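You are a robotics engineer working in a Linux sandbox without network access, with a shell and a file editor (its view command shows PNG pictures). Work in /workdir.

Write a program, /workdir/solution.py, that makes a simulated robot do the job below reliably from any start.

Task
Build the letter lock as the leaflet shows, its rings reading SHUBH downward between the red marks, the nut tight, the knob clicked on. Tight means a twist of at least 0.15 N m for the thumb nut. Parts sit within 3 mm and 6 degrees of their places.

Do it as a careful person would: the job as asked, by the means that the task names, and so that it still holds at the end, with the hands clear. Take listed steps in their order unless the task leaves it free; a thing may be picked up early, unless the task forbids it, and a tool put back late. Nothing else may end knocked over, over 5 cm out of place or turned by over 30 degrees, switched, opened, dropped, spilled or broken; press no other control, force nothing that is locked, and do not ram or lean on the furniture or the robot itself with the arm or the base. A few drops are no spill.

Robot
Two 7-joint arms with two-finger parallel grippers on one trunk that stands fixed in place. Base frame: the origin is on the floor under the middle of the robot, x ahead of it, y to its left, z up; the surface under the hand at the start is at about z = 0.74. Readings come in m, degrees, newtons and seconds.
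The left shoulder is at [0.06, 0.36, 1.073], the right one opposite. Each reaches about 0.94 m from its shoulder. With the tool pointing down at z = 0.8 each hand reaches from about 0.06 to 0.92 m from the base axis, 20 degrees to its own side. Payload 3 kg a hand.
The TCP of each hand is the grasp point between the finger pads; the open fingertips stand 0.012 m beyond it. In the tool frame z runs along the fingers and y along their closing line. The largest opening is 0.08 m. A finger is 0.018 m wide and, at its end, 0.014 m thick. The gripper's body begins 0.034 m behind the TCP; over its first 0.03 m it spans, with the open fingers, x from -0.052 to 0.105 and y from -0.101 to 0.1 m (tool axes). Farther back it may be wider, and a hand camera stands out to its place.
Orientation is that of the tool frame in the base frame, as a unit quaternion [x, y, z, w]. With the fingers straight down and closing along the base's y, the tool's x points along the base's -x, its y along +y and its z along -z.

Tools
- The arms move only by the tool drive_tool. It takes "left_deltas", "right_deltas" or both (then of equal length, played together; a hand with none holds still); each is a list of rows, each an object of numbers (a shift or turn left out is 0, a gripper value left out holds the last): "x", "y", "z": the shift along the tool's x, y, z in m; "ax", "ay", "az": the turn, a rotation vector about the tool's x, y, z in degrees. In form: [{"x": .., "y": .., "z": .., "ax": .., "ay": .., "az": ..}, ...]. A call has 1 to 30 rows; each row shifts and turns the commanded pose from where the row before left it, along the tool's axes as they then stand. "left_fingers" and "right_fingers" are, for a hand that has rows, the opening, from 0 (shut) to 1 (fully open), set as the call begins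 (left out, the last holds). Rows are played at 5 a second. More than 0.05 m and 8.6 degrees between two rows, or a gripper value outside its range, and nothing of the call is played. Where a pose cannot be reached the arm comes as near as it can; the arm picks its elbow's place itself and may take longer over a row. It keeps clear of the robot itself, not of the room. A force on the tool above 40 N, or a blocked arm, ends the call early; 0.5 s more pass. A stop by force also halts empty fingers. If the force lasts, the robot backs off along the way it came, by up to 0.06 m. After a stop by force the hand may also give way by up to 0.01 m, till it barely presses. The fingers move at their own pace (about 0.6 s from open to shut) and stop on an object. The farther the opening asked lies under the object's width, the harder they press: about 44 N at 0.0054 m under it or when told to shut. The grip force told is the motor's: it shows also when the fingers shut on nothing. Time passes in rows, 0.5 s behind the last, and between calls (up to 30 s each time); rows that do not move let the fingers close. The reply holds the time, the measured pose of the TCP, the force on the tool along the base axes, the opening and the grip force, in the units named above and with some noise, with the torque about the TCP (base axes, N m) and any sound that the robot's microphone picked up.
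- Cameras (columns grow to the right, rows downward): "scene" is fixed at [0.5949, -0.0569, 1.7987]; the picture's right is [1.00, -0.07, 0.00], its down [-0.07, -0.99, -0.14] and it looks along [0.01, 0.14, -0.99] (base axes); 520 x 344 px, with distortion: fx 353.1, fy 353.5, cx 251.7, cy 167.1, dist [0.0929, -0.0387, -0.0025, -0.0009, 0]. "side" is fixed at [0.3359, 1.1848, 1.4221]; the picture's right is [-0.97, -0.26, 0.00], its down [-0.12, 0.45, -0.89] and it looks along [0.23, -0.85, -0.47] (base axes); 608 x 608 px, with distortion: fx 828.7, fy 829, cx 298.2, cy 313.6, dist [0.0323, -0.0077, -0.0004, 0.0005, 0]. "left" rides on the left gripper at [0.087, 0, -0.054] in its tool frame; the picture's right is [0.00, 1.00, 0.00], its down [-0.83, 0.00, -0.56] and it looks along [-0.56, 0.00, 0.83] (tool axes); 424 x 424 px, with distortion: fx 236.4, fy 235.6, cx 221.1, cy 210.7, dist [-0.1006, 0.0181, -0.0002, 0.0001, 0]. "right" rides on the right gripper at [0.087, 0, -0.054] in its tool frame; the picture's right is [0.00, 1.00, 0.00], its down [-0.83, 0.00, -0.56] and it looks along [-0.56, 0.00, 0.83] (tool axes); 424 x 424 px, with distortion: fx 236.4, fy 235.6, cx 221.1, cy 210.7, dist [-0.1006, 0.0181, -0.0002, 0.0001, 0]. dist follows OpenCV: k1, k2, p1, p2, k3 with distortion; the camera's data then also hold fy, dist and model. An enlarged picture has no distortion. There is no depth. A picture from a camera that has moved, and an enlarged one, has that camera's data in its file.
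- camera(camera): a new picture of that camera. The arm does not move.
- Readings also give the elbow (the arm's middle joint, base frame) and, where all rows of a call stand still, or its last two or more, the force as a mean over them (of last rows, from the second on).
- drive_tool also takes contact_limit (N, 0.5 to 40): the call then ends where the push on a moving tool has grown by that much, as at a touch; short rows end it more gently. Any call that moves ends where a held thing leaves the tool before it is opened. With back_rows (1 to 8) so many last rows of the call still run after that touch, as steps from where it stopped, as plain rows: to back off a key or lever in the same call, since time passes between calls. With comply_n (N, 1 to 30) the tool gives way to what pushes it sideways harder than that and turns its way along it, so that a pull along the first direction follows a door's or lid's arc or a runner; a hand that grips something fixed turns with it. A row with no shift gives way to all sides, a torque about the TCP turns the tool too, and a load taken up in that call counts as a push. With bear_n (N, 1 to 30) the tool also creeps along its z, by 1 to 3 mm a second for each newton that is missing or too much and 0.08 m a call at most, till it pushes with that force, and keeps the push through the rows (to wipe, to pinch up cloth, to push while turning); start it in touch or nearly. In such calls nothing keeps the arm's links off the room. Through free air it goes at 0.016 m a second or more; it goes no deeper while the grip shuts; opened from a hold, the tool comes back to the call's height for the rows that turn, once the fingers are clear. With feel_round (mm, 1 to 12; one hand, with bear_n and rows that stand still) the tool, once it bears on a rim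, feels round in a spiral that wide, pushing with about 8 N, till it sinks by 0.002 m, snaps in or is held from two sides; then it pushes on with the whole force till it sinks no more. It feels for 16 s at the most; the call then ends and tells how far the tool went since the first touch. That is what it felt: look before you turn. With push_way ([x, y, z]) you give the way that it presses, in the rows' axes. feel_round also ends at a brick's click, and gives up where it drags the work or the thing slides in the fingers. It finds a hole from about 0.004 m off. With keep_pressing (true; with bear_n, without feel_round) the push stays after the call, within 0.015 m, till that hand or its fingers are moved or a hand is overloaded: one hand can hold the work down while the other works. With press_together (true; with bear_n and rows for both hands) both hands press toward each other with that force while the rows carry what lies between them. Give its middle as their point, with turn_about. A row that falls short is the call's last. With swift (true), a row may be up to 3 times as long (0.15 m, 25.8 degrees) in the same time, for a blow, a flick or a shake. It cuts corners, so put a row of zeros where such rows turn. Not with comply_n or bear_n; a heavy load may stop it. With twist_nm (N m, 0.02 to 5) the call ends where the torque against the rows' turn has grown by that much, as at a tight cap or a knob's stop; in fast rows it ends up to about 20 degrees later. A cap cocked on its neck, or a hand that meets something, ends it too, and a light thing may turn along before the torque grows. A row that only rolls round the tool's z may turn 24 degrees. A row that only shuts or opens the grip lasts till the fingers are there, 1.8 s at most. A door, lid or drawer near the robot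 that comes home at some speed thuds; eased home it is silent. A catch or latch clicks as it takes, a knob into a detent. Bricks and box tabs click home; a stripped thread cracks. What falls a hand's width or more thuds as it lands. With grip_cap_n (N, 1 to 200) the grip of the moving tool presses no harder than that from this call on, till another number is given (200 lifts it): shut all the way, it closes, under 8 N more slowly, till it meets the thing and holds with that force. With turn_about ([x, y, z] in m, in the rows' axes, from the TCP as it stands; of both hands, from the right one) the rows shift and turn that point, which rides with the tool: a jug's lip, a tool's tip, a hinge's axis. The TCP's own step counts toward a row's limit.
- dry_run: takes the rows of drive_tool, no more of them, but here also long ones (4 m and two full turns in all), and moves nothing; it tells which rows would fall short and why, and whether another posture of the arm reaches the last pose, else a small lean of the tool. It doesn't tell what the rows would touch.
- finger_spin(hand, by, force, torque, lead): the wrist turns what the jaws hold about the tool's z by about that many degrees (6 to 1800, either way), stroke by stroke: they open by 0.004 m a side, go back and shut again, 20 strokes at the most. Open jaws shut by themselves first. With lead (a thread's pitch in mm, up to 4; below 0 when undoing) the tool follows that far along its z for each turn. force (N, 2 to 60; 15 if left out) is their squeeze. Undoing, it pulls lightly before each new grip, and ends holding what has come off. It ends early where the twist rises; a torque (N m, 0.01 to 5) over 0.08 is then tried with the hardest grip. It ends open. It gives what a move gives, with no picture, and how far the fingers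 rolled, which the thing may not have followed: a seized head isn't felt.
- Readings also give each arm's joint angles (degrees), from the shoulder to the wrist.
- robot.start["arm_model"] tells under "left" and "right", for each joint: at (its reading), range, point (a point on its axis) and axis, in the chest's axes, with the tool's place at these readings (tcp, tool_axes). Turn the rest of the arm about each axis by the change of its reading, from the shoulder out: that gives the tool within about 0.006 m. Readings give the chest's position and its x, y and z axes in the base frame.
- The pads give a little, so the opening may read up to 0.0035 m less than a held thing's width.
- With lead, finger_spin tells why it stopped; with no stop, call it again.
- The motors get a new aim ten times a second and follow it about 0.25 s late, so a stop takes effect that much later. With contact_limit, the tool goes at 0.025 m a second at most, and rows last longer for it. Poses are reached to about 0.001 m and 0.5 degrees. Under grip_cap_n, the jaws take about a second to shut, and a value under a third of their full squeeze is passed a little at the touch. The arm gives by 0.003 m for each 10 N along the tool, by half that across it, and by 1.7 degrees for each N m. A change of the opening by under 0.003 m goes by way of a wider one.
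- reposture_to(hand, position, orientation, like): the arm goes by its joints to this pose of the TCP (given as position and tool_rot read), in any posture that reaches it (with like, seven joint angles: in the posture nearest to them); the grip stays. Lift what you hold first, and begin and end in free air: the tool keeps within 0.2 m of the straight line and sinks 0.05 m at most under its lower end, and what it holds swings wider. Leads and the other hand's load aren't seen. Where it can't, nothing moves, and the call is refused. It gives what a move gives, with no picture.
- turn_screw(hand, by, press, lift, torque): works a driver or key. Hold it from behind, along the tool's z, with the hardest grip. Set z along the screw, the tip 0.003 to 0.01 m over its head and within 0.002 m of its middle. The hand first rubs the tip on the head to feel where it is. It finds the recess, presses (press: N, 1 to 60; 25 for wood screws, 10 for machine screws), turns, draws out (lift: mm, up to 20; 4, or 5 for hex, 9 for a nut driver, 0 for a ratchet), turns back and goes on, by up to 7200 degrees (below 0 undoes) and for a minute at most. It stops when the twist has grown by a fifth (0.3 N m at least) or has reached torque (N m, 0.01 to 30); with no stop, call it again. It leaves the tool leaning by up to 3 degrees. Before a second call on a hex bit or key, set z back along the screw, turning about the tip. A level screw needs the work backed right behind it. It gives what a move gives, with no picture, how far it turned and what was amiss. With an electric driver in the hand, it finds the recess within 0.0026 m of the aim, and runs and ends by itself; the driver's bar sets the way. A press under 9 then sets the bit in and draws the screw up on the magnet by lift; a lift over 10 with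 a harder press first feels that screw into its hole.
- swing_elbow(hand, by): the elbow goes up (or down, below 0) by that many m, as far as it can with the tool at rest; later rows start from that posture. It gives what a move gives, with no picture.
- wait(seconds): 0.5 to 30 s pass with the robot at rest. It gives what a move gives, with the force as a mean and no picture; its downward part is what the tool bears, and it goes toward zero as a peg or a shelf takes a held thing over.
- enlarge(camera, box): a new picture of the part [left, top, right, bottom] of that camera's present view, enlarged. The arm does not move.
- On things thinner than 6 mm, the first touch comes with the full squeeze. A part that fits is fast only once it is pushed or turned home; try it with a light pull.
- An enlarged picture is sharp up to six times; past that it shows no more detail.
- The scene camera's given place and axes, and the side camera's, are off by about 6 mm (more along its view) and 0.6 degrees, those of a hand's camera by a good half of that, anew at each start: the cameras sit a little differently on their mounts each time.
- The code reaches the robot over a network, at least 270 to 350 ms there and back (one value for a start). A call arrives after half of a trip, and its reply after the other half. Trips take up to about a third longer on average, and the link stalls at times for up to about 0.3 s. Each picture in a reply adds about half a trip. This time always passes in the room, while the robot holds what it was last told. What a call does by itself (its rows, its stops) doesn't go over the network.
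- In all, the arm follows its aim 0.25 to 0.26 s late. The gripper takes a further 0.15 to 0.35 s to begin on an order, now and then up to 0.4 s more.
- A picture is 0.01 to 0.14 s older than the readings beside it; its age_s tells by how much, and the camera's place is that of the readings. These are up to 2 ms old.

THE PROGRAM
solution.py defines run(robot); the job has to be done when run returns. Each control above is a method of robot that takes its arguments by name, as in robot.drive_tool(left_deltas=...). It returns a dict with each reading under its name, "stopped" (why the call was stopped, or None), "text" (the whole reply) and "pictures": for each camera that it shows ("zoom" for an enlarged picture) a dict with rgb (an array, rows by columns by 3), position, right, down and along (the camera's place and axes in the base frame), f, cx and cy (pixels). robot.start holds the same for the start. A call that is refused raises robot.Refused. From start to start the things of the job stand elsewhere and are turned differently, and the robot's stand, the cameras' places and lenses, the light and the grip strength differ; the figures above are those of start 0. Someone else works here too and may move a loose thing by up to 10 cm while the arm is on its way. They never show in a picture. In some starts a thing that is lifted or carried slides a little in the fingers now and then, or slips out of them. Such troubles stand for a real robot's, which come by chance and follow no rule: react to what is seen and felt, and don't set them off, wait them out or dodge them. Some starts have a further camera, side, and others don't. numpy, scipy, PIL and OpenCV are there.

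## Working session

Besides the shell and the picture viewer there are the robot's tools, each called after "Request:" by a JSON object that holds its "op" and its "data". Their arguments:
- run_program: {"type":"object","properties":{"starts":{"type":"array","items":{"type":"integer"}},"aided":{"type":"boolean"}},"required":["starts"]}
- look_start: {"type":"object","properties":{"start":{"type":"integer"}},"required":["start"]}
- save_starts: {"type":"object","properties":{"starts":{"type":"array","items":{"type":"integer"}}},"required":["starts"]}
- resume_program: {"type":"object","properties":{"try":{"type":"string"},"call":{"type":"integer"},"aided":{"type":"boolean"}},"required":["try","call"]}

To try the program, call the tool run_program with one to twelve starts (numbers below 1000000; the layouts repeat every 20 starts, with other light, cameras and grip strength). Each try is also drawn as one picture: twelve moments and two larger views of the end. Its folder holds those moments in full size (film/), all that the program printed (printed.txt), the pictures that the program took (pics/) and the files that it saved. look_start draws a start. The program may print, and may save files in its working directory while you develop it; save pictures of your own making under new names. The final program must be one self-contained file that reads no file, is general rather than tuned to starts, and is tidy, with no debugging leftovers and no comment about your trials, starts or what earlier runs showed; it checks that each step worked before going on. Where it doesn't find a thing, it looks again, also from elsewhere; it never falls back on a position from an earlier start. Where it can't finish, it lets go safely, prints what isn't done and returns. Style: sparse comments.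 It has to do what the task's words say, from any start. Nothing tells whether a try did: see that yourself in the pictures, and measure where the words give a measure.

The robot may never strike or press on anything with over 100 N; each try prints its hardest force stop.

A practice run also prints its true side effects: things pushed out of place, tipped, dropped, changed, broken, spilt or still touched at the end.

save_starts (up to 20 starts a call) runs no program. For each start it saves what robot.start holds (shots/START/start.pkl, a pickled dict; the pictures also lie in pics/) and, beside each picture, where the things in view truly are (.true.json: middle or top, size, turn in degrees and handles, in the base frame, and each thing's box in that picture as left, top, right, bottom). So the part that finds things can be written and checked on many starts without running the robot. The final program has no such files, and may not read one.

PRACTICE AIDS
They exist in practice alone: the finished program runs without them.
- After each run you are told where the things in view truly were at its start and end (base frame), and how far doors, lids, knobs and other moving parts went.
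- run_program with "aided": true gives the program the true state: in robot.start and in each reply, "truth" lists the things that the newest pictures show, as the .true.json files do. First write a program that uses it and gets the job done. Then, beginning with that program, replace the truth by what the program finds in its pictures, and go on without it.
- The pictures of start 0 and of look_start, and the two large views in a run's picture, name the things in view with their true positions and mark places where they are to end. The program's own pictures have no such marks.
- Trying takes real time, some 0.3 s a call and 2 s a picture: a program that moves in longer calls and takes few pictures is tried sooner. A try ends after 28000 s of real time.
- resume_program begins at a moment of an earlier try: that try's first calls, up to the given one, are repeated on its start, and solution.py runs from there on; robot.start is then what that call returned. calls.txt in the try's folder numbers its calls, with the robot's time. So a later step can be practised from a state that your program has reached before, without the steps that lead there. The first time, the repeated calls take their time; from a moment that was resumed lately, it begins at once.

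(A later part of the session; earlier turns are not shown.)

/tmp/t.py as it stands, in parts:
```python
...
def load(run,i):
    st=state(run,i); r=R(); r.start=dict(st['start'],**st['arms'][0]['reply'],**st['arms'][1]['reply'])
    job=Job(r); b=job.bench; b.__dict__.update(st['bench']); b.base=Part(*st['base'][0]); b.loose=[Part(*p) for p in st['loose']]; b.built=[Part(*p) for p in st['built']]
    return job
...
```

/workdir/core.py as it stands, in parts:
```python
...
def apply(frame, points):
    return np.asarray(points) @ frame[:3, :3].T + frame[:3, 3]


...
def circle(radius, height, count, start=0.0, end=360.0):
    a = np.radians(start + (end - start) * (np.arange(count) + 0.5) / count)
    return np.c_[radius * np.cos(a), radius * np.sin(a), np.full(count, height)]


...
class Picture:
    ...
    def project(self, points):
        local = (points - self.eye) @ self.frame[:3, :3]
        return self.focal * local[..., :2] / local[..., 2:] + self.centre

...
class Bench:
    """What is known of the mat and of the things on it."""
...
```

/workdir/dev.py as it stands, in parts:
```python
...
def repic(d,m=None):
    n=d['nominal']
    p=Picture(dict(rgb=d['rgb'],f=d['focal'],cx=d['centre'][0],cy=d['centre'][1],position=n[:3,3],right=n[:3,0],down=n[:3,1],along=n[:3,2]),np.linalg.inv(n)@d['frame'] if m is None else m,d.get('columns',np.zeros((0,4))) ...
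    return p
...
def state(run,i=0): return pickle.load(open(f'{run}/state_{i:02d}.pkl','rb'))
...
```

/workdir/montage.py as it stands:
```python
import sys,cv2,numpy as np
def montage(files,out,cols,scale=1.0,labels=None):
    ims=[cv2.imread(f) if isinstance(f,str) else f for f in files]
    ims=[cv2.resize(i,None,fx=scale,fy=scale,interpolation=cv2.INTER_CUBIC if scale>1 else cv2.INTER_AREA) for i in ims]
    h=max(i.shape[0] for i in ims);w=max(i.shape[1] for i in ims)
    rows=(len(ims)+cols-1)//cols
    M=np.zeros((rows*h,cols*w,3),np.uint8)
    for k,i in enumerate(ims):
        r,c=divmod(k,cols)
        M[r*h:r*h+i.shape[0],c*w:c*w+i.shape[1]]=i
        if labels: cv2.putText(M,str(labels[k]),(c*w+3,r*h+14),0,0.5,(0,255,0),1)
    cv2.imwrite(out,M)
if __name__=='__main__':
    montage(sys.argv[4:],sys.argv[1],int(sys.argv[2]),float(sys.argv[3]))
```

```bash
cd /workdir; sed -n 1,270p src/e_job.py
```

```text
WORD = "SHUBH"
NUT_TWIST = 0.25
THREAD_PITCH = 1.25
TIP_HEIGHT = 0.097
LETTER_TOLERANCE = 2.5
ATTEMPTS = 12
MAT_SURVEY = (0.55, 0.78), (0.42, 0.21, 0.0, -0.21, -0.42)
TABLE_SURVEY = (0.36, 0.59, 0.8), (0.54, 0.32, 0.11, -0.11, -0.32, -0.54)


class Step:
    """A part's seat on the base, the height at which it starts to enter, and the last stretch that takes force."""

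    def __init__(self, kind, height, mouth=TIP_HEIGHT, along=0.0, letter=None, leans=LEANS, forced=0.0):
        self.kind, self.letter, self.leans, self.depth, self.forced = kind, letter, leans, mouth - height, forced
        self.seat = pose([along, 0, height], turn("z", -90 if letter else 0))

    def __str__(self):
        return f"ring {self.letter}" if self.letter else self.kind


def leaflet():
    steps = []
    for level, letter in enumerate(reversed(WORD)):
        foot = Plate.height + level * SHAPES["hub"].height
        steps += [Step("hub", foot), Step("ring", foot + 0.0014, foot + SHAPES["hub"].height, letter=letter)]
    return steps + [Step("spacer", 0.07), Step("bar", 0.001, 0.008, Plate.span), Step("plate", 0.078),
                    Step("nut", 0.086, leans=(0,), forced=0.008), Step("knob", 0.087, along=Plate.span, forced=0.003)]


class Lookout:
    """Moves the hand cameras about to find the parts."""

    def __init__(self, bench, arms):
        self.bench, self.arms, self.active = bench, arms, arms[0]
        self.demand = 1.0

    def use(self, arm):
        """Sends all arms but this one out of the way."""
        self.active = arm or self.active
        for other in self.arms:
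            if other is not arm and other.off(other.home) > 0.02:
                other.travel(other.home, self.bench.floor)
        return arm

    def overview(self, place, distance=0.30, half=0.125, **options):
        arm = self.use(min(self.arms, key=lambda arm: gap(place, arm.chain.points[0])))
        arm.travel(arm.best_viewpoint(place, distance, rise=8, **options), self.bench.floor)
        return arm, arm.look(place, half)

    def side_view(self, arm, place, half, round_by=0, distance=0.19):
        wanted = unit(turn("z", round_by) @ unit((place - arm.chain.points[0]) * [1, 1, 0]) - UP)
        self.use(arm).travel(arm.best_viewpoint(place, distance, wanted, rise=-10), self.bench.floor)
        return arm.look(place, half)

    def survey(self, xs, ys):
        views = []
        for row, y in enumerate(ys):
            for x in xs[::-1] if row % 2 else xs:
                with contextlib.suppress(OutOfReach):
                    views.append(self.overview(np.array([x, y, self.bench.mat_z]), 0.34, 0.15, yaws=(-90, 0, 90)))
        return views

    def map_parts(self, views, kinds=FACES):
        self.bench.update([picture for _, picture in views], kinds)
        note("map", " ".join(f"{p.kind[:2]}{p.support * 100:.0f}" for p in sorted(self.bench.loose, key=lambda p: p.kind)))  #D

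    def calibrate(self, arm):
        """Finds how the arm's camera is mounted from views all round a hub or ring; returns the mat's height."""
        side = np.sign(arm.home[1, 3])
        parts = sorted(self.bench.loose, key=lambda part: gap(part.middle, [0.55, 0.2 * side]))
        for part in [part for part in parts if part.frame[2, 3] == self.bench.mat_z][:4]:
            pictures = []
            for yaw, lean, distance, rise in ((-70, 0, 0.22, 0), (-70, 30, 0.22, 0), (0, 10, 0.34, 25),
                                              (0, -10, 0.22, -20), (70, 0, 0.22, 0), (85, 40, 0.2, -15),
                                              (85, 40, 0.33, 20)):
                tool = arm.viewpoint(part.middle, distance, side * yaw, lean, rise)[0]
                if arm.chain.inverse([arm.raised(tool, self.bench.floor)])[1][0] < 1:
                    self.use(arm).travel(tool, self.bench.floor)
                    pictures.append(arm.look(part.middle, part.shape.radius + 0.016))
            if len(pictures) >= 5:
                mounting, frame, support = fit_mounting(pictures, part.shape, part.frame, arm.mounting)
                note("cal", arm.side, mounting[:3, 3] / MM, rotation_vector(mounting[:3, :3]), frame[:3, 3] / MM, support)  #D
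                if support > 0.5:
                    arm.mounting = mounting
                    return frame[2, 3]
        raise Trouble(f"the {arm.side} camera could not be calibrated")

    def find_base(self):
        plates = sorted((part for part in self.bench.loose if part.kind == "plate"), key=lambda part: part.middle[0])
        for round_by, rough in itertools.product((0, 60, -60), plates):
            arm, above = self.overview(rough.middle, 0.26, 0.07)
            for part in find_upright(above, ["plate"], self.bench.levels, self.bench.allows):
                aslant = self.side_view(arm, part.middle + 0.04 * UP, 0.07, round_by, 0.26)
                guess = shifted(part.frame, (self.bench.mat_z + STANDS["base"] - part.frame[2, 3]) * UP)
                frame, support = fit_shape([above, aslant], SHAPES["base"], guess, SLIDE + RISE + SPIN)
                tip = fit_shape([aslant], TIP, shifted(frame, (TIP_HEIGHT - TIP.height) * UP), SLIDE, 0.002)[1]
                note("base", frame[:3, 3] / MM, bearing(frame[:3, 0]), support, tip)  #D
                if support > 0.33 and tip > 0.33:
                    self.bench.base = Part("base", pose([*frame[:2, 3], guess[2, 3]], frame[:3, :3]))
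                    self.bench.loose = [part for part in self.bench.loose if self.bench.allows(part)]
                    return
        raise Trouble("the spindle was not found")

    def prepare(self, survey):
        self.use(None)
        views = self.survey(*survey)
        self.bench.find_mat([picture for _, picture in views])
        self.map_parts(views, ["ring", "hub"])
        self.bench.mat_z = min(self.calibrate(arm) for arm in self.arms[::-1])
        for arm, picture in views:
            picture.mount(arm.mounting)
        self.bench.loose.clear()
        self.map_parts(views)
        self.find_base()

    def locate(self, step, astray):
        """A loose part for this step, as fresh pictures show it; one that went astray near that place comes first."""
        part = self.find_astray(step, [self.overview(astray)]) if astray is not None else None
        part = part or self.find_known(step)
        for survey in (MAT_SURVEY, TABLE_SURVEY):
            if not part:
                views = self.survey(*survey)
                self.map_parts(views)
                part = self.find_known(step) or self.find_astray(step, views + [self.overview(self.bench.base.middle)])
        if not part:
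            self.demand *= 0.75
            raise Trouble(f"no {step.kind} was found")
        return part

    def find_known(self, step):
        def rank(part):
            by_lock = gap(part.middle, self.bench.base.middle) < 0.085
            return (part.middle[0] + 0.3 * abs(part.middle[1]) - 2 * min(part.clarity, 0.85) - 0.2 * by_lock
                    + 0.2 * self.bench.failures(part))

        for old in sorted((part for part in self.bench.loose if part.kind == step.kind), key=rank):
            arm, above = self.overview(old.middle)
            self.bench.update([above])
            found = [part for part in self.bench.loose
                     if part.kind == step.kind and part.tilt < 3 and above.shows(above.project(part.middle))]
            for part in sorted(found, key=lambda part: gap(part.middle, old.middle)):
                seen = self.examine(arm, part, above, step.letter)
                if seen:
                    return seen
                part.doubted = True
        return None

    def find_astray(self, step, views):
        bench, places = self.bench, []
        for arm, above in views:
            levels = bench.levels_near(0 if above.shows(above.project(bench.base.middle)) else 1)
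            for guesses in find_fallen(above, step.kind, levels, bench.admits):
                merits = [guess.clarity + guess.all_round_clarity(above) for guess in guesses]
                best = guesses[np.argmax(merits)]
                taken = any(other.overlaps(best) and not other.doubted for other in bench.parts)
                places.append((max(merits) * (0.7 if taken else 1), arm, above, best, guesses))
        for merit, arm, above, best, guesses in sorted(places, key=lambda place: -place[0])[:5 + len(views) // 2]:
            with contextlib.suppress(OutOfReach):
                aslant = [self.side_view(arm, best.middle, best.size + 0.025, angle) for angle in (-50, 50)]
                part = settle(above, aslant, guesses, bench.likelihood)
                note("astray", step.kind, merit, part.middle / MM, "tilt", part.tilt, np.array([part.all_round_clarity(p) for p in [above, *aslant]]) * 100, [bool(shows_body(p, part)) for p in aslant], part.clarity, bench.knows(part))  #D
                show(aslant[0], [(part.shape, part.frame)])  #D
                keep(step.kind, above, aslant, part)  #D
                if bench.knows(part) or not part.stands_out([above, *aslant], self.demand):
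                    continue
                if part.tilt > 4:
                    return bench.put(part)
                level = Part(part.kind, pose(part.frame[:3, 3], turn("z", bearing(part.frame[:3, 0]))))
                seen = self.examine(arm, level, above, step.letter)
                if seen:
                    return seen
        return None

    def examine(self, arm, part, above, letter):
        """Confirms a part that lies flat from the side and finds what it stands on and how it is turned."""
        freedom, bench = SLIDE + RISE + part.spin, self.bench
        for round_by in (0, 55):
            aslant = self.side_view(arm, part.middle, part.size + 0.014, round_by)
            seen = part.fitted([aslant], freedom, 0.009)
            change = orientation(aslant, seen, letter) if seen.clarity > 0.4 * self.demand else None
            if change is not None:
                seen = Part(part.kind, seen.frame @ change).fitted([aslant], freedom)
            note("examine", part.kind, seen.frame[:3, 3] / MM, seen.clarity, "tilt", seen.tilt)  #D
            show(aslant, [(part.shape, seen.frame)])  #D
            if change is not None and seen.clarity > 0.65 * self.demand:
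                seen = Part(part.kind, part.frame @ change).fitted([above, aslant], freedom, 0.009)
                levels = bench.levels_near(gap(seen.middle, bench.base.middle))
                drops = np.array(levels + [bench.mat_z + STANDS.get(part.kind, 0)]) - seen.bottom
                if np.abs(drops).min() < 0.003:
                    seen.frame = shifted(seen.frame, drops[np.abs(drops).argmin()] * UP)
                return bench.put(seen)
        return None

    def seated(self, step):
        """The step's part if it is on its seat or just over it, a ring with its x to its letter."""
        seat = Part(step.kind, shifted(self.bench.base.frame @ step.seat, step.forced / 2 * UP))
        freedom = [(1, 0, 0, 0, 0, 0), (0, 1, 0, 0, 0, 0), (0, 0, 0.3 + step.forced / MM, 0, 0, 0)] + seat.spin
        for round_by in (0, 55):
            picture = self.side_view(self.active, seat.middle, seat.size + 0.014, round_by)
            part = seat.fitted([picture], freedom, 0.003 + step.forced / 2)
            note("seated", (part.frame - self.bench.base.frame @ step.seat)[:3, 3] / MM, part.clarity)  #D
            show(picture, [(part.shape, part.frame)])  #D
            if part.clarity > 0.55 and gap(part.middle, seat.middle) < 0.0035:
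                change = orientation(picture, part, step.letter) if step.letter else np.eye(4)
                if change is not None and change[2, 2] > 0:
                    place = seat.frame[:3, 3] + (part.frame - seat.frame)[2, 3] * UP * bool(step.forced)
                    return Part(step.kind, pose(place, (part.frame @ change)[:3, :3]))
        return None


class Job:
    def __init__(self, robot):
        self.bench = Bench()
        self.arms = [Arm(robot, side, self.bench) for side in ("left", "right")]
        self.lookout, self.planner = Lookout(self.bench, self.arms), Planner(self.bench, self.arms)
        self.steps = leaflet()
        self.source, self.astray = None, None
        self.faults = Trouble, robot.Refused, ValueError, cv2.error

    def take(self, plan):
        arm, part, across = self.lookout.use(plan.arm), plan.part, plan.tool[:3, 1]
        way = unit(UP - across[2] * across)
        arm.travel(shifted(plan.tool, 0.035 * way), self.bench.floor, opening=plan.grip.opening)
        arm.move([shifted(plan.tool, 0.035 * way)], step=0.02, rest=1)
        picture = arm.look(part.middle, part.size + 0.016)
        seen = part.fitted([picture], SLIDE + RISE + part.spin, 0.008)
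        note("pick", part.kind, arm.side, bearing(-plan.tool[:3, 0]), plan.lean, (seen.frame - part.frame)[:3, 3] / MM, seen.clarity, "cost", plan.cost)  #D
        if picture.hides(part.cloud).mean() < 0.4:
            if seen.clarity < 0.45 * self.lookout.demand or gap(seen.middle, part.middle) > 0.003:
                raise Trouble(f"the {part.kind} is no longer where it was seen")
            part.frame = pose([*seen.frame[:2, 3], part.frame[2, 3]], seen.frame[:3, :3])
        self.planner.failed.append(plan.tool)
        self.grip(plan, part.frame, way)
        self.planner.failed.pop()
        self.bench.missed.clear()
        self.bench.loose.remove(part)
        self.source = part.frame
        if part.kind in STANDS and part.bottom > self.bench.mat_z + 0.002 and part.tilt < 3:
            self.bench.holders[part.kind] = apply(part.frame, Bench.HOLDERS[part.kind])

    @staticmethod
    def grip(plan, frame, way):
        arm, kind, tool = plan.arm, plan.part.kind, frame @ plan.hold
        if not (arm.steer(tool, [0.02, 0.006], 0.003, 4, way) and arm.steer(tool, [0.002, 0], 0.0007, 4, way)):
            if (arm.pose - tool)[:3, 3] @ way > 0.002:
                raise Trouble(f"the fingers met something on their way to the {kind}")
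            arm.move([shifted(arm.aim, 0.0007 * way)])
        held = np.linalg.inv(arm.pose) @ frame
        held[1, 3] = 0
        arm.set_fingers(0)
        note("grip", arm.opening / MM, arm.reading("gripper_force"), arm.reading("ft_force"))  #D
        if not -0.0045 < arm.opening - plan.grip.width < 0.002:
            raise Trouble(f"the grip on the {kind} failed")
        arm.held, arm.grip = Part(kind, held), plan.grip

    def lift(self, arm):
        arm.move([shifted(arm.aim, 0.02 * UP)], step=0.004)

    def release(self, arm):
        arm.let_go()
        arm.move([shifted(arm.aim, 0.015 * UP)], step=0.005)

    def put_down(self, arm, goal):
        part, tool = Part(arm.held.kind, goal, arm.held.support), goal @ np.linalg.inv(arm.held.frame)
        arm.travel(tool, self.bench.floor)
        arm.move([shifted(tool, 0.03 * UP)], step=0.02)
        if arm.steer(tool, [0.005], 0.003, 4):
            arm.steer(tool, [-0.006], 0.0005, 2.5)
        note("put", goal[:3, 3] / MM, part.tilt, (arm.pose - tool)[:3, 3] / MM)  #D
```

```bash
cd /workdir; sed -n 270,520p src/e_job.py; cat final_tail.py final.sh mk.sh build.sh
```

```text
        note("put", goal[:3, 3] / MM, part.tilt, (arm.pose - tool)[:3, 3] / MM)  #D
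        self.release(arm)
        self.astray = part.middle if part.tilt > 20 else None
        self.bench.put(Part(part.kind, goal, PLAIN_SUPPORT[part.kind]))

    @staticmethod
    def meet(giver, options):
        """Brings the hands face to face in the first of the ways that both arms can go."""
        for plan in options:
            try:
                giver.swing(plan.goal @ np.linalg.inv(giver.held.frame))
                plan.arm.set_fingers(plan.grip.opening)
                plan.arm.swing(giver.pose @ giver.held.frame @ plan.hold @ pose(-0.1 * UP))
                return plan
            except OutOfReach:
                continue
        raise Trouble("the hands cannot meet")

    def hand_over(self, giver, options):
        """Turns the part over by passing it to the other hand; returns the plan by which that now holds it."""
        giver.travel(giver.home, self.bench.floor)
        try:
            plan = self.meet(giver, options)
            frame = giver.pose @ giver.held.frame
            self.grip(plan, frame, -(frame @ plan.hold)[:3, 2])
            giver.let_go()
            return plan
        finally:
            for arm in sorted(self.arms, key=lambda arm: bool(arm.held)):
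                if not arm.held:
                    arm.let_go()
                if gap(arm.pose[:3, 3], MEETING_PLACE) < 0.15:
                    arm.follow([arm.aim @ pose(-0.06 * UP)], step=0.01)
                    arm.swing(arm.home)

    def relay(self, part, step):
        """Moves a part to a free spot and leaves it upright there."""
        spots = self.planner.spots(part, step)
        plan, handovers = self.planner.relay(part, spots)
        self.take(plan)
        self.lift(plan.arm)
        if handovers:
            plan = self.hand_over(plan.arm, handovers)
        goal = self.planner.rest(plan, spots)
        if goal is None:
            raise Trouble(f"there is no place for the {part.kind}")
        self.put_down(self.lookout.use(plan.arm), goal)

    @staticmethod
    def check_hold(arm, picture):
        """Measures where the part now sits between the fingers."""
        tool, to_tool = arm.pose, np.linalg.inv(arm.pose)
        expected = Part(arm.held.kind, tool @ arm.held.frame)

        def behind_hand(points):
            x, y, z = apply(to_tool, points).T
            return (np.abs(y) > arm.grip.width / 2 - 0.001) & (np.abs(x + 0.008) < 0.022) | (z < -0.026 - 0.39 * x)

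        part = expected.fitted([picture], SLIDE, 0.002, behind_hand)
        note("hold", (part.frame - expected.frame)[:3, 3] / MM, part.clarity, arm.opening / MM, truth_of(expected, tool))  #D
        show(picture, [(part.shape, part.frame)])  #D
        across = tool[:3, 1]
        if part.clarity < 0.75 or gap(part.middle, expected.middle) > 0.002:
            freedom = [(2, 0, 0, 0, 0, 0), (0, 2, 0, 0, 0, 0), (0, 0, 2, 0, 0, 0), (0, 0, 0, *(2 * across))]
            sunk = [Part(part.kind, shifted(expected.frame, -drop * UP)) for drop in (0, 0.003, 0.006, 0.009)]
            slid = max((trial.fitted([picture], freedom, 0.003, behind_hand) for trial in sunk),
                       key=lambda trial: trial.clarity)
            note("SLID", (slid.frame - expected.frame)[:3, 3] / MM, rotation_vector(slid.frame[:3, :3] @ expected.frame[:3, :3].T), slid.clarity)  #D
            show(picture, [(part.shape, slid.frame)])  #D
            if slid.clarity > part.clarity + 0.1 and (part.kind != "bar" or slid.bottom < expected.bottom - 0.001):
                part = slid
        if part.clarity < 0.42:
            raise Trouble(f"the {part.kind} has shifted in the fingers")
        # The fingers centre the part, so an offset across them is the camera's error.
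        error = ((part.middle - expected.middle) @ across) * across
        picture.mount(np.linalg.inv(picture.nominal) @ shifted(picture.frame, -error))
        arm.held.frame = to_tool @ shifted(part.frame, -error)

    @staticmethod
    def lower(arm, tool, depth):
        """Slides the held part from over the mouth down to its seat, shifting it a little where it catches."""
        arm.steer(tool, [depth + 0.005, depth + 0.002], 0.001, 4)
        slow = np.arange(depth - 0.001, max(depth - 0.014, 0.002), -0.003)
        fast = np.linspace(depth - 0.013, 0.003, int(depth / 0.025) + 2)[1:] if depth > 0.017 else []
        centre, spread = tool, MM
        for aside in (spiral(22) * [1, 0.75, 0]) @ turn("z", bearing(tool[:3, 0])).T:
            aimed, height = shifted(centre, spread * aside), arm.pose[2, 3] - tool[2, 3]
            if (arm.steer(aimed, [h for h in slow if h < height], 0.0005, 4)
                    and arm.steer(aimed, [h for h in fast if h < height], 0.002, 6)):
                arm.steer(aimed, [-0.008], 0.0004, 2.5)
            height = arm.pose[2, 3] - tool[2, 3]
            note("lower", (arm.pose - tool)[:3, 3] / MM, arm.reading("ft_force"))  #D
            if height < min(0.004, depth / 2):
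                return
            if height < depth - 0.005 and centre is tool:
                centre, spread = aimed, 0.4 * MM
            arm.move([shifted(arm.aim, 0.002 * UP)], step=0.001)
        raise Trouble(f"the {arm.held.kind} stopped {height / MM:.0f} mm over its seat")

    def mount(self, arm, step, seat):
        """Carries the held part to the lock, lines it up with the spindle or the bar and lowers it."""
        tip = shifted(seat, (self.bench.base.frame[2, 3] + TIP_HEIGHT - TIP.height - seat[2, 3]) * UP)
        tool = seat @ np.linalg.inv(arm.held.frame)
        back = -unit(tool[:3, 0] * [1, 1, 0]) * (arm.held.shape.radius + 0.012)
        arm.travel(shifted(tool, back), tip[2, 3] + 0.022)
        picture = arm.look(apply(arm.pose, arm.held.middle) - 0.25 * back, arm.held.size + 0.022)
        self.check_hold(arm, picture)
        if step.kind not in ("bar", "plate"):
            frame, support = fit_shape([picture], TIP, tip, SLIDE, 0.002)
            note("tip", (frame - tip)[:3, 3] / MM, support)  #D
            if support > 0.5 and gap(frame[:3, 3], tip[:3, 3]) < 0.003:
                seat = shifted(seat, frame[:3, 3] - tip[:3, 3])
                self.bench.base.frame = shifted(self.bench.base.frame, frame[:3, 3] - tip[:3, 3])
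        tool = shifted(seat, step.forced * UP) @ np.linalg.inv(arm.held.frame)
        arm.move([shifted(tool, (arm.aim[2, 3] - tool[2, 3]) * UP)], step=0.01)
        if not arm.steer(tool, [step.depth - step.forced + 0.008], 0.003, 4):
            raise Trouble(f"the {step} met something on its way down")
        self.lower(arm, tool, step.depth - step.forced)

    @staticmethod
    def screw(arm, seat):
        """Tells whether the nut is down and resists the twist; if not, runs it down."""
        turns = ((arm.pose @ arm.held.frame)[2, 3] - seat[2, 3]) / THREAD_PITCH / MM
        before = arm.reading("ft_torque")[2]
        resisted = arm.follow([arm.aim @ pose(axes=turn("z", 30))], swing=1.2, twist_nm=NUT_TWIST)
        note("twist", turns, before, arm.reading("ft_torque")[2], bool(resisted), arm.opening / MM)  #D
        if arm.lost:
            raise Trouble("the nut slipped out of the fingers")
        if turns < 2.5 and (resisted or abs(arm.reading("ft_torque")[2] - before) > NUT_TWIST):
            return True
        arm.held, spin = None, dict(hand=arm.side, force=15, torque=NUT_TWIST)
        if resisted:  # It has started askew.
            arm.call("finger_spin", by=-120, lead=-THREAD_PITCH, **spin)
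        for _ in range(max(int(turns), 0) + 2):
            stopped = arm.call("finger_spin", by=360, lead=THREAD_PITCH, **spin)
            arm.aim = arm.pose
            note("spin", arm.pose[:3, 3] / MM, arm.opening / MM, arm.reply["fingers rolled"], arm.reply["strokes"], arm.reply.get("heard"))  #D
            if stopped:
                break
        return False

    @staticmethod
    def click(arm):
        """Presses the knob on till it holds against a light pull."""
        for force in (8, 16, 26):
            arm.follow([shifted(arm.aim, -0.008 * UP)], step=0.0005, contact_limit=force)
            home = arm.pose[2, 3]
            note("click", arm.pose[:3, 3] / MM, arm.reply.get("heard"))  #D
            resisted = arm.follow([shifted(arm.aim, 0.004 * UP)], step=0.0004, contact_limit=2.5)
            note("pull", arm.pose[:3, 3] / MM, bool(resisted), arm.reply.get("heard"))  #D
            if resisted and not arm.lost and arm.pose[2, 3] < home + 0.0015:
                arm.follow([shifted(arm.aim, -0.004 * UP)], step=0.0005, contact_limit=4)
                return True
        raise Trouble("the knob does not click on")

    def advance(self, step, part, on_seat):
        """Mounts and fastens the part, or else gets it nearer to that; tells whether it is fast."""
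        plan = self.planner.direct(part, step) if part.tilt < 3 else None
        self.astray = part.middle if on_seat or part.tilt >= 3 and self.bench.failures(part) < 2 else None
        self.bench.missed.append(Part(part.kind, part.frame))
        if not plan:
            self.relay(part, step)
            return False
        self.take(plan)
        arm = plan.arm
        if not (on_seat and step.forced):
            self.lift(arm)
            self.mount(arm, step, plan.goal)
        self.astray = plan.goal[:3, 3]
        fast = self.screw(arm, plan.goal) if step.kind == "nut" else step.kind != "knob" or self.click(arm)
        self.release(arm)
        return fast

    def recover(self, step):
        """Leaves both hands empty, with whatever they held set down."""
        for arm in self.arms:
            if arm.held and not arm.lost:
                stuck = arm.follow([arm.raised(arm.aim, self.bench.floor)], step=0.004, contact_limit=8)
                if not stuck:
                    plan = Plan(arm, arm.held, arm.grip, np.linalg.inv(arm.held.frame), 0)
                    goal = self.planner.rest(plan, self.planner.spots(arm.held, step))
                    self.put_down(arm, self.source if goal is None else goal)
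            if arm.held:
                self.astray = np.r_[arm.pose[:2, 3], self.bench.mat_z]
            arm.let_go()

    def fit(self, step):
        """Works on a step till a fresh look shows it done."""
        tried = fast = troubled = False
        self.lookout.demand, tolerance = 1.0, LETTER_TOLERANCE
        for _ in range(ATTEMPTS):
            try:
                if troubled:
                    self.recover(step)
                troubled, part = False, self.lookout.seated(step) if tried else None
                seat = self.bench.base.frame @ step.seat
                if part and step.letter:  #D
                    note("letter", wrap(bearing(part.frame[:3, 0]) - bearing(seat[:3, 0])))  #D
                if part and self.is_done(step, part.frame, seat, fast, tolerance):
                    self.bench.built.append(Part(step.kind, seat))
                    self.astray = None
                    return
                tried, fast, tolerance = True, False, min(tolerance + 0.5 * bool(part), 4.5)
                found = self.bench.put(part) if part else self.lookout.locate(step, self.astray)
                fast = self.advance(step, found, bool(part))
            except self.faults as trouble:
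                print(f"{step}: {trouble}")
                note("TROUBLE", repr(trouble))  #D
                troubled = True
                if self.lookout.demand < 0.5:
                    break
        raise Trouble(f"the {step} could not be fitted")

    @staticmethod
    def is_done(step, frame, seat, fast, tolerance):
        if step.forced:
            return fast and frame[2, 3] < seat[2, 3] + 0.003
        return not step.letter or angle_between(frame[:3, 0], seat[:3, 0]) < tolerance

    def prepare(self):
        for survey in (MAT_SURVEY, TABLE_SURVEY, MAT_SURVEY):
            try:
                return self.lookout.prepare(survey)
            except self.faults as trouble:
                print(trouble)
                note("TROUBLE", repr(trouble))  #D
        raise Trouble("the work place was not recognised")

    def finish(self):
        """Sets down whatever is held and takes both hands clear."""
        for _ in range(3):
            try:
                if len(self.bench.built) < len(self.steps) and self.bench.base:
                    self.recover(self.steps[len(self.bench.built)])
                return self.lookout.use(None)
            except self.faults as trouble:
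                print(trouble)
        return None


def run(robot):
    job = Job(robot)
    try:
        job.prepare()
        for step in job.steps:
            job.fit(step)
        print("The lock is built.")
    except Trouble as trouble:
        print(f"Giving up, as {trouble}. Not done:", ", ".join(map(str, job.steps[len(job.bench.built):])))
    finally:
        job.finish()
#!/bin/bash
cd /workdir; cat src/*.py final_tail.py | grep -v '#D$' > solution.py; python3 -c "import solution" && wc -l solution.py; awk 'length>120 {print FILENAME": "FNR": "length}' solution.py; grep -n 'note(\|show(\|truth' solution.py
#!/bin/bash
# mk.sh LAST [state.pkl] : dev build
cd /workdir; python3 - "$@" <<'P' > /tmp/cfg.py
import sys,zlib,base64
print("LAST =",sys.argv[1])
print("STATE =",repr(base64.b64encode(zlib.compress(open(sys.argv[2],'rb').read())).decode()) if len(sys.argv)>2 else None)
P
./build.sh /tmp/cfg.py devtail.py
#!/bin/bash
cd /workdir; cat src/*.py > core.py; cat core.py "$@" > solution.py; python3 -c "import solution" && wc -l solution.py
```

```bash
cd /workdir; cat t_reach.py; cat dev.py; cat devtail.py; cat injtail.py
```

```text
from t_plan import *
def case(a):
    s,index,seed=a; j,b=setup(s); Q=j.planner; rng=np.random.default_rng(seed)
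    for st in j.steps[:index+1]:
        p=min([p for p in b.loose if p.kind==st.kind],key=lambda part: part.middle[0]+0.3*abs(part.middle[1])); b.loose.remove(p)
        if p.kind in Bench.HOLDERS: b.holders[p.kind]=apply(p.frame,Bench.HOLDERS[p.kind])
        if st is not j.steps[index]: b.built.append(Part(st.kind,b.base.frame@st.seat))
    st=j.steps[index]; sh=SHAPES[st.kind]
    for _ in range(1000):
        if st.kind=='bar': tilt=90; xy=np.array([rng.uniform(.3,.85),rng.uniform(-.45,.45)])
        else:
            tilt=rng.choice(dict(hub=[0,180,120],ring=[0,180],spacer=[0,180],nut=[0,120],knob=[0,90],plate=[0,180])[st.kind])
            xy=apply(b.base.frame,[rng.uniform(-.07,.1),rng.uniform(-.07,.07),0])[:2]
        p=Part(st.kind,pose([0,0,0],turn('z',rng.uniform(0,360))@turn('y',tilt))); p.frame[:2,3]+=xy-p.middle[:2]
        loc=apply(np.linalg.inv(b.base.frame),p.cloud)[:,:2]-[.018,0]; on=(np.abs(loc)<[.058,.04]).all(1)
        if .1<on.mean()<.55: continue
        p.frame[2,3]+=(b.base.frame[2,3]+.008 if on.mean()>.5 else b.level(p.cloud).max())-p.bottom
        if 0<np.mean(b.inside_mat(p.cloud)>0)<1: continue
        O=b.obstacles(None); O=O[O[:,2]>p.bottom+.001]
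        if min(np.linalg.norm(O[:,:2]-c[:2],axis=1).min() for c in p.cloud[::3])>.002 and b.before_leaflet(p.cloud).min()>0 and gap(p.middle,b.base.frame[:3,3])>.035: break
    b.loose.append(p); t0=time.time()
    d=f"{s} {st} tilt {tilt} at {(apply(np.linalg.inv(b.base.frame),p.middle)*1e3).round() if st.kind!='bar' else (p.middle*1e3).round()} head {bearing(p.frame[:3,2]):.0f}"
    pl=Q.direct(p,st) if p.tilt<3 else None
    if pl: return 'ok '+d
    try: sp=Q.spots(p,st); x,h=Q.relay(p,sp); return f'ok {d} relay {show(x)} {len(h)}'
    except Trouble: return f'FAIL {d} picks {[(q.lean) for q in Q.picks(p)][:6]}'
if __name__=='__main__':
    from multiprocessing import Pool
    rng=np.random.default_rng(int(sys.argv[1])); idx=list(map(int,sys.argv[3:]))
    R=Pool(2).map(case,[(int(rng.integers(20)),int(rng.choice(idx)),k) for k in range(int(sys.argv[2]))],1)
    print('\n'.join(r for r in R if r[0]=='F')); print(sum(r[0]=='o' for r in R),'of',len(R))
from core import *
import pickle,time,sys,glob
from montage import montage
np.set_printoptions(precision=2,suppress=True,linewidth=200)
def repic(d,m=None):
    n=d['nominal']
    p=Picture(dict(rgb=d['rgb'],f=d['focal'],cx=d['centre'][0],cy=d['centre'][1],position=n[:3,3],right=n[:3,0],down=n[:3,1],along=n[:3,2]),np.linalg.inv(n)@d['frame'] if m is None else m,d.get('columns',np.zeros((0,4))))
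    return p
def overlay(pic,items,s=1,hidden=None):
    im=cv2.resize(pic.rgb[...,::-1],None,fx=s,fy=s,interpolation=cv2.INTER_CUBIC)
    for shape,frame in items:
        e=visible_edges(pic,shape,frame,hidden)
        for p in pic.project(apply(frame,e[:,:3])): cv2.circle(im,tuple(np.round(((p+.5)*s-.5)*4).astype(int)),3,(0,255,0),-1,cv2.LINE_AA,2)
    return im
NAMES={'steel hub':'hub','letter ring':'ring','copper spacer':'spacer','shackle bar':'bar','end plate':'plate','thumb nut':'nut','bar knob':'knob','lock spindle':'base'}
import json,os,core
from PIL import Image
core.note=lambda *a:None
def loadpic(run,n,m=None):
    d=json.load(open(f'{run}/pics/{n:03d}_zoom.json'));d['rgb']=np.array(Image.open(f'{run}/pics/{n:03d}_zoom.png').convert('RGB'))
    return Picture(d,np.eye(4) if m is None else m,np.zeros((0,4)))
def calls(run): return open(f'{run}/calls.txt').read().splitlines()
def zooms(run):
    ns=sorted(int(os.path.basename(f)[:3]) for f in glob.glob(f'{run}/pics/*_zoom.png'))
    sides=open(f'{run}/sides.txt').read().split() if os.path.exists(f'{run}/sides.txt') else ['left']*6+['right']*200
    return list(zip(ns,sides))
def state(run,i=0): return pickle.load(open(f'{run}/state_{i:02d}.pkl','rb'))
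def bench_of(st):
    b=Bench();b.__dict__.update(st['bench']);return b
def runpics(run):
    st=state(run);M=dict(left=st['arms'][0]['mounting'],right=st['arms'][1]['mounting'])
    return {n:(lambda n=n,s=s:loadpic(run,n,M[s])) for n,s in zooms(run)}
import pickle, base64, zlib, time, sys
np.set_printoptions(precision=1, suppress=True, linewidth=200)
LOG = []; CAP = 3500
class Proxy:
    def __init__(s, robot): s.r = robot; s.n = 0; s.start = robot.start; s.Refused = robot.Refused; s.t = 0; s.last = robot.start
    def __getattr__(s, name):
        f = getattr(s.r, name)
        def call(**k):
            if s.t > CAP and not s.__dict__.get('capped'): s.capped = True; raise KeyError('time cap')
            s.n += 1; out = INJECT(f, k) if name == 'drive_tool' else f(**k); s.t = out.get('time_s', s.t); s.last = out
            if name == 'enlarge': open('sides.txt', 'a').write(k['camera'] + '\n')
            if out.get('stopped') or out.get('heard'):
                LOG.append(f"   [{s.n} {name}] {str(out.get('stopped'))[:110]} " + ('HEARD ' + str(out['heard']) if out.get('heard') else ''))
            return out
        return call
PX = None
INJECT = lambda f, k: f(**k)
def note(*a):
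    LOG.append(f"{PX.n:4d} {PX.t:6.1f} " + ' '.join(f"{x:.2f}" if isinstance(x, (float, np.floating)) else str(x) for x in a))
    open('log.txt', 'w').write('\n'.join(LOG) + '\n')
SHOWN = []
NAMES={'steel hub':'hub','letter ring':'ring','copper spacer':'spacer','shackle bar':'bar','end plate':'plate','thumb nut':'nut','bar knob':'knob','lock spindle':'base'}
def truth_of(part, tool):
    T = [t for t in PX.last.get('truth') or [] if NAMES.get(t['name']) == part.kind]
    if not T: return ''
    t = min(T, key=lambda t: np.linalg.norm(t['centre'] - part.middle))
    f = unit(tool[:3, 0] * [1, 1, 0]); d = (t['centre'] - part.middle) / MM
    return f"TRUE fwd {d @ f:.1f} side {d @ tool[:3, 1]:.1f} up {d[2]:.1f} tilt {t['tilt']}"
def show(pic, items):
    im = pic.rgb[..., ::-1].copy()
    for shape, frame in items:
        for p in pic.project(apply(frame, visible_edges(pic, shape, frame)[:, :3])):
            cv2.circle(im, tuple(np.round(p * 4).astype(int)), 3, (0, 255, 0), -1, cv2.LINE_AA, 2)
    cv2.imwrite(f'fit_{PX.n:04d}_{len(SHOWN):03d}.jpg', im); SHOWN.append(1)
    pickle.dump(({k: v for k, v in pic.__dict__.items() if k not in ('gx', 'gy', 'grain')}, [f for _, f in items]), open(f'fit_{PX.n:04d}.pkl', 'wb'))
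def keep(kind, above, aslant, part):
    strip = lambda pic: {k: v for k, v in pic.__dict__.items() if k not in ('gx', 'gy', 'grain')}
    pickle.dump(dict(kind=kind, pics=[strip(p) for p in [above, *aslant]], frame=part.frame, truth=PX.last.get('truth')), open(f'astray_{PX.n:04d}.pkl', 'wb'))
def snapshot(job, index):
    b = job.bench
    P = lambda parts: [(p.kind, p.frame, p.support) for p in parts]
    st = dict(index=index, n=PX.n, bench={k: v for k, v in b.__dict__.items() if k not in ('base', 'loose', 'built')}, base=P([b.base]), loose=P(b.loose), built=P(b.built),
              arms=[dict(mounting=a.mounting, aim=a.aim, reply={k: v for k, v in a.reply.items() if k.startswith(a.side)}) for a in job.arms],
              start={k: (v if k != 'pictures' else {s: dict(v[s], rgb=np.zeros((424, 424, 0))) for s in ('left', 'right')}) for k, v in PX.start.items() if k in ('arm_model', 'pictures', 'chest position', 'chest axes')})
    T = PX.last.get('truth') or []
    R = sorted((t['centre'][2], t['yaw']) for t in T if t['name'] == 'letter ring' and gap(t['centre'], b.base.frame[:3, 3]) < .01)
    if R: note('yaws', [float(wrap(y - [-112.5, 67.5, 157.5, -112.5, -22.5][int(round((z - .7785) / .0124)) % 5])) for z, y in R], [t['yaw'] for t in T if t['name'] == 'lock spindle'])
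    pickle.dump(st, open(f'state_{index:02d}.pkl', 'wb')); note('== step', index, job.steps[index] if index < len(job.steps) else 'end', 'call', PX.n)
def begin(robot):
    global PX
    PX = Proxy(robot)
    if not STATE: PX.job = Job(PX); return PX.job, None
    st = pickle.loads(zlib.decompress(base64.b64decode(STATE)))
    PX.start = dict(robot.start, **st['start'], **st['arms'][0]['reply'], **st['arms'][1]['reply']); PX.n = st['n']
    job = Job(PX); b = job.bench; b.__dict__.update(st['bench'])
    b.base = Part(*st['base'][0]); b.loose = [Part(*p) for p in st['loose']]; b.built = [Part(*p) for p in st['built']]
    for a, d in zip(job.arms, st['arms']): a.__dict__.update(d)
    return job, st['index']
def run(robot):
    job, first = begin(robot)
    try:
        if first is None: job.prepare(); first = 0
        for index in range(first, min(LAST, len(job.steps))):
            snapshot(job, index); job.fit(job.steps[index])
        snapshot(job, index + 1)
    except Exception as e:
        import traceback; note(traceback.format_exc()); print(repr(e))
    job.finish(); note('finished')
    print(PX.n, PX.t)
DROP = dict(left=None, rng=None, count=0)
_lift = Job.lift
def lift(self, arm):
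    if DROP['rng'] is None: DROP['rng'] = np.random.default_rng(int(PX.start['left_position'][0] * 1e4) + SEED)
    rng = DROP['rng']; p = {'hub': .2, 'ring': .2}.get(arm.held.kind, .4)
    DROP['left'] = None
    _lift(self, arm)
    if rng.random() < p and DROP['count'] < 5: DROP['left'] = rng.choice([0, 1, 1, 1, 1, 2, 2])
Job.lift = lift
def INJECT(f, k):
    side = 'left' if 'left_deltas' in k else 'right'; arm = PX.job.arms[side == 'right']
    if DROP['left'] is None or not arm.held or 'contact_limit' in k or side + '_fingers' in k: return f(**k)
    if DROP['left'] > 0: DROP['left'] -= 1; return f(**k)
    DROP['left'] = None; DROP['count'] += 1; key = side + '_deltas'; rows = k[key]; i = int(DROP['rng'].integers(0, len(rows)))
    if i: f(**{key: rows[:i]}); PX.n += 1
    zero = [dict(x=0.0)]
    f(**{key: (rows[i:i + 3] + zero * 3)[:4], side + '_fingers': float((arm.opening + .008) / .08)})
    out = dict(f(**{key: zero * 4, side + '_fingers': 0.0})); PX.n += 2
    T = [t for t in PX.r.camera(camera='scene').get('truth') or [] if NAMES.get(t['name']) == arm.held.kind]
    known = [p.middle for p in PX.job.bench.parts]
    T = [t for t in T if min(np.linalg.norm(t['centre'] - m) for m in known) > .004]
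    note('INJECT', arm.held.kind, 'at', np.array(out[side + '_position']) / MM, [(np.array(t['centre']) / MM, t['tilt']) for t in T])
    out['stopped'] = 'the held thing left the tool (injected)'
    return out
```

```bash
cd /workdir; for s in 46 53 54; do echo == $s; ls runs/016_start$s | grep -v fit_ | head -50 | tr '\n' ' '; grep -n "== step\|TROUBLE\|INJECT" runs/016_start$s/log.txt | tail -16 | cut -c1-200; done
```

```text
== 46
astray_0154.pkl astray_0286.pkl astray_0480.pkl calls.txt film film.png log.txt pics printed.txt sides.txt solution.py state_00.pkl state_01.pkl state_02.pkl state_03.pkl state_04.pkl state_05.pkl state_06.pkl state_07.pkl state_08.pkl state_09.pkl state_10.pkl 235: 381  897.9 == step 8 hub call 381
260: 416  976.8 == step 9 ring S call 416
285: 446 1044.8 == step 10 spacer call 446
296: 467 1085.3 INJECT spacer at [676.2  13.2 890.2] [(array([626.,  26., 762.]), 0)]
298: 467 1090.6 TROUBLE Trouble('the right arm was stopped: the held thing left the tool (injected)')
304: 482 1137.9 TROUBLE Trouble('the spacer cannot be reached')
309: 490 1156.3 TROUBLE Trouble('the spacer cannot be reached')
314: 498 1175.0 TROUBLE Trouble('the spacer cannot be reached')
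319: 506 1194.1 TROUBLE Trouble('the spacer cannot be reached')
324: 514 1212.4 TROUBLE Trouble('the spacer cannot be reached')
329: 522 1231.0 TROUBLE Trouble('the spacer cannot be reached')
334: 530 1249.9 TROUBLE Trouble('the spacer cannot be reached')
339: 538 1268.7 TROUBLE Trouble('the spacer cannot be reached')
344: 546 1287.7 TROUBLE Trouble('the spacer cannot be reached')
349: 554 1307.0 TROUBLE Trouble('the spacer cannot be reached')
354: 562 1326.3 TROUBLE Trouble('the spacer cannot be reached')
== 53
astray_0312.pkl astray_0340.pkl astray_0471.pkl astray_0594.pkl astray_0605.pkl astray_0615.pkl astray_0660.pkl astray_0706.pkl astray_0752.pkl astray_0798.pkl astray_0844.pkl astray_0890.pkl astray_0936.pkl astray_0982.pkl calls.txt film film.png log.txt pics printed.txt sides.txt solution.py state_00.pkl state_01.pkl state_02.pkl state_03.pkl state_04.pkl state_05.pkl state_06.pkl state_07.pkl state_08.pkl state_09.pkl state_10.pkl state_11.pkl state_12.pkl 322: 498 1179.0 == step 10 spacer call 498
347: 532 1247.1 == step 11 bar call 532
366: 562 1311.7 == step 12 plate call 562
375: 581 1348.1 INJECT plate at [649.  -29.3 887.9] [(array([688.,  44., 768.]), 18)]
377: 581 1353.0 TROUBLE Trouble('the left arm was stopped: the held thing left the tool (injected)')
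381: 594 1386.6 TROUBLE Trouble('the plate cannot be reached')
385: 605 1418.9 TROUBLE Trouble('the plate cannot be reached')
389: 615 1444.6 TROUBLE Trouble('the plate cannot be reached')
398: 660 1574.0 TROUBLE Trouble('the plate cannot be reached')
407: 706 1712.7 TROUBLE Trouble('the plate cannot be reached')
417: 752 1850.0 TROUBLE Trouble('the plate cannot be reached')
428: 798 1988.6 TROUBLE Trouble('the plate cannot be reached')
439: 844 2127.9 TROUBLE Trouble('the plate cannot be reached')
448: 890 2269.4 TROUBLE Trouble('the plate cannot be reached')
458: 936 2408.9 TROUBLE Trouble('the plate cannot be reached')
467: 982 2546.6 TROUBLE Trouble('the plate cannot be reached')
== 54
astray_0125.pkl astray_0129.pkl astray_0133.pkl astray_0137.pkl astray_0264.pkl astray_0362.pkl astray_0366.pkl astray_0370.pkl astray_0374.pkl astray_0378.pkl astray_0444.pkl astray_0448.pkl astray_0452.pkl astray_0508.pkl astray_0512.pkl astray_0516.pkl astray_0520.pkl astray_0525.pkl astray_0529.pkl astray_0535.pkl astray_0539.pkl astray_0543.pkl astray_0547.pkl astray_0592.pkl astray_0596.pkl astray_0601.pkl astray_0605.pkl astray_0609.pkl astray_0613.pkl astray_0618.pkl astray_0642.pkl astray_0652.pkl astray_0656.pkl astray_0660.pkl astray_0664.pkl astray_0668.pkl astray_0702.pkl astray_0707.pkl astray_0711.pkl astray_0715.pkl astray_0719.pkl astray_0723.pkl astray_0727.pkl astray_0731.pkl astray_0735.pkl astray_0739.pkl astray_0788.pkl astray_0793.pkl astray_0798.pkl astray_0803.pkl 135: 252  615.7 INJECT hub at [678.1  12.7 894.6] [(array([702.,  82., 764.]), 0)]
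137: 252  621.0 TROUBLE Trouble('the left arm was stopped: the held thing left the tool (injected)')
168: 299  741.1 == step 5 ring U call 299
193: 330  811.7 == step 6 hub call 330
203: 350  852.3 INJECT hub at [677.2  13.4 892.8] [(array([710.,  69., 769.]), 120)]
205: 350  856.6 TROUBLE Trouble('the left arm was stopped: the held thing left the tool (injected)')
237: 413 1026.4 == step 7 ring H call 413
247: 433 1072.0 INJECT ring at [656.4 -39.1 899.7] [(array([664., -37., 777.]), 2)]
249: 433 1076.8 TROUBLE Trouble('the right arm was stopped: the held thing left the tool (injected)')
279: 480 1209.1 == step 8 hub call 480
305: 631 1703.2 INJECT hub at [716.6  73.4 913.8] [(array([708.,  72., 769.]), 120)]
307: 631 1708.4 TROUBLE Trouble('the left arm was stopped: the held thing left the tool (injected)')
311: 642 1751.3 TROUBLE Trouble('the hub cannot be reached')
345: 849 2422.6 TROUBLE Trouble('no hub was found')
351: 868 2493.0 TROUBLE Trouble('the hub cannot be reached')
385:1076 3189.4 TROUBLE Trouble('no hub was found')
```

```bash
cd /workdir; cat > /tmp/v1.py <<'E'
import sys; sys.path.insert(0,'/workdir')
from dev import *
ims=[]
for run,n,i in (('runs/016_start46',480,10),('runs/016_start53',594,12),('runs/016_start54',642,8)):
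    a=pickle.load(open(f'{run}/astray_{n:04d}.pkl','rb')); st=state(run,i); base=st['base'][0][1]
    for d in a['pics']:
        p=repic(d); im=cv2.resize(p.rgb[...,::-1],(520,520),interpolation=cv2.INTER_CUBIC); s=520/p.rgb.shape[1]
        N=Bench.NEST; rim=N[(np.abs(N[:,0]-.018)>.0579)|(np.abs(N[:,1])>.0399)]
        for q in p.project(apply(base,rim)): cv2.circle(im,tuple(np.round(q*s).astype(int)),2,(0,255,0),-1)
        ims.append(im)
cv2.imwrite('v/m.png',np.vstack([np.hstack(ims[k:k+3]) for k in (0,3,6)]))
E
python3 /tmp/v1.py
```

```text
(no output)
```

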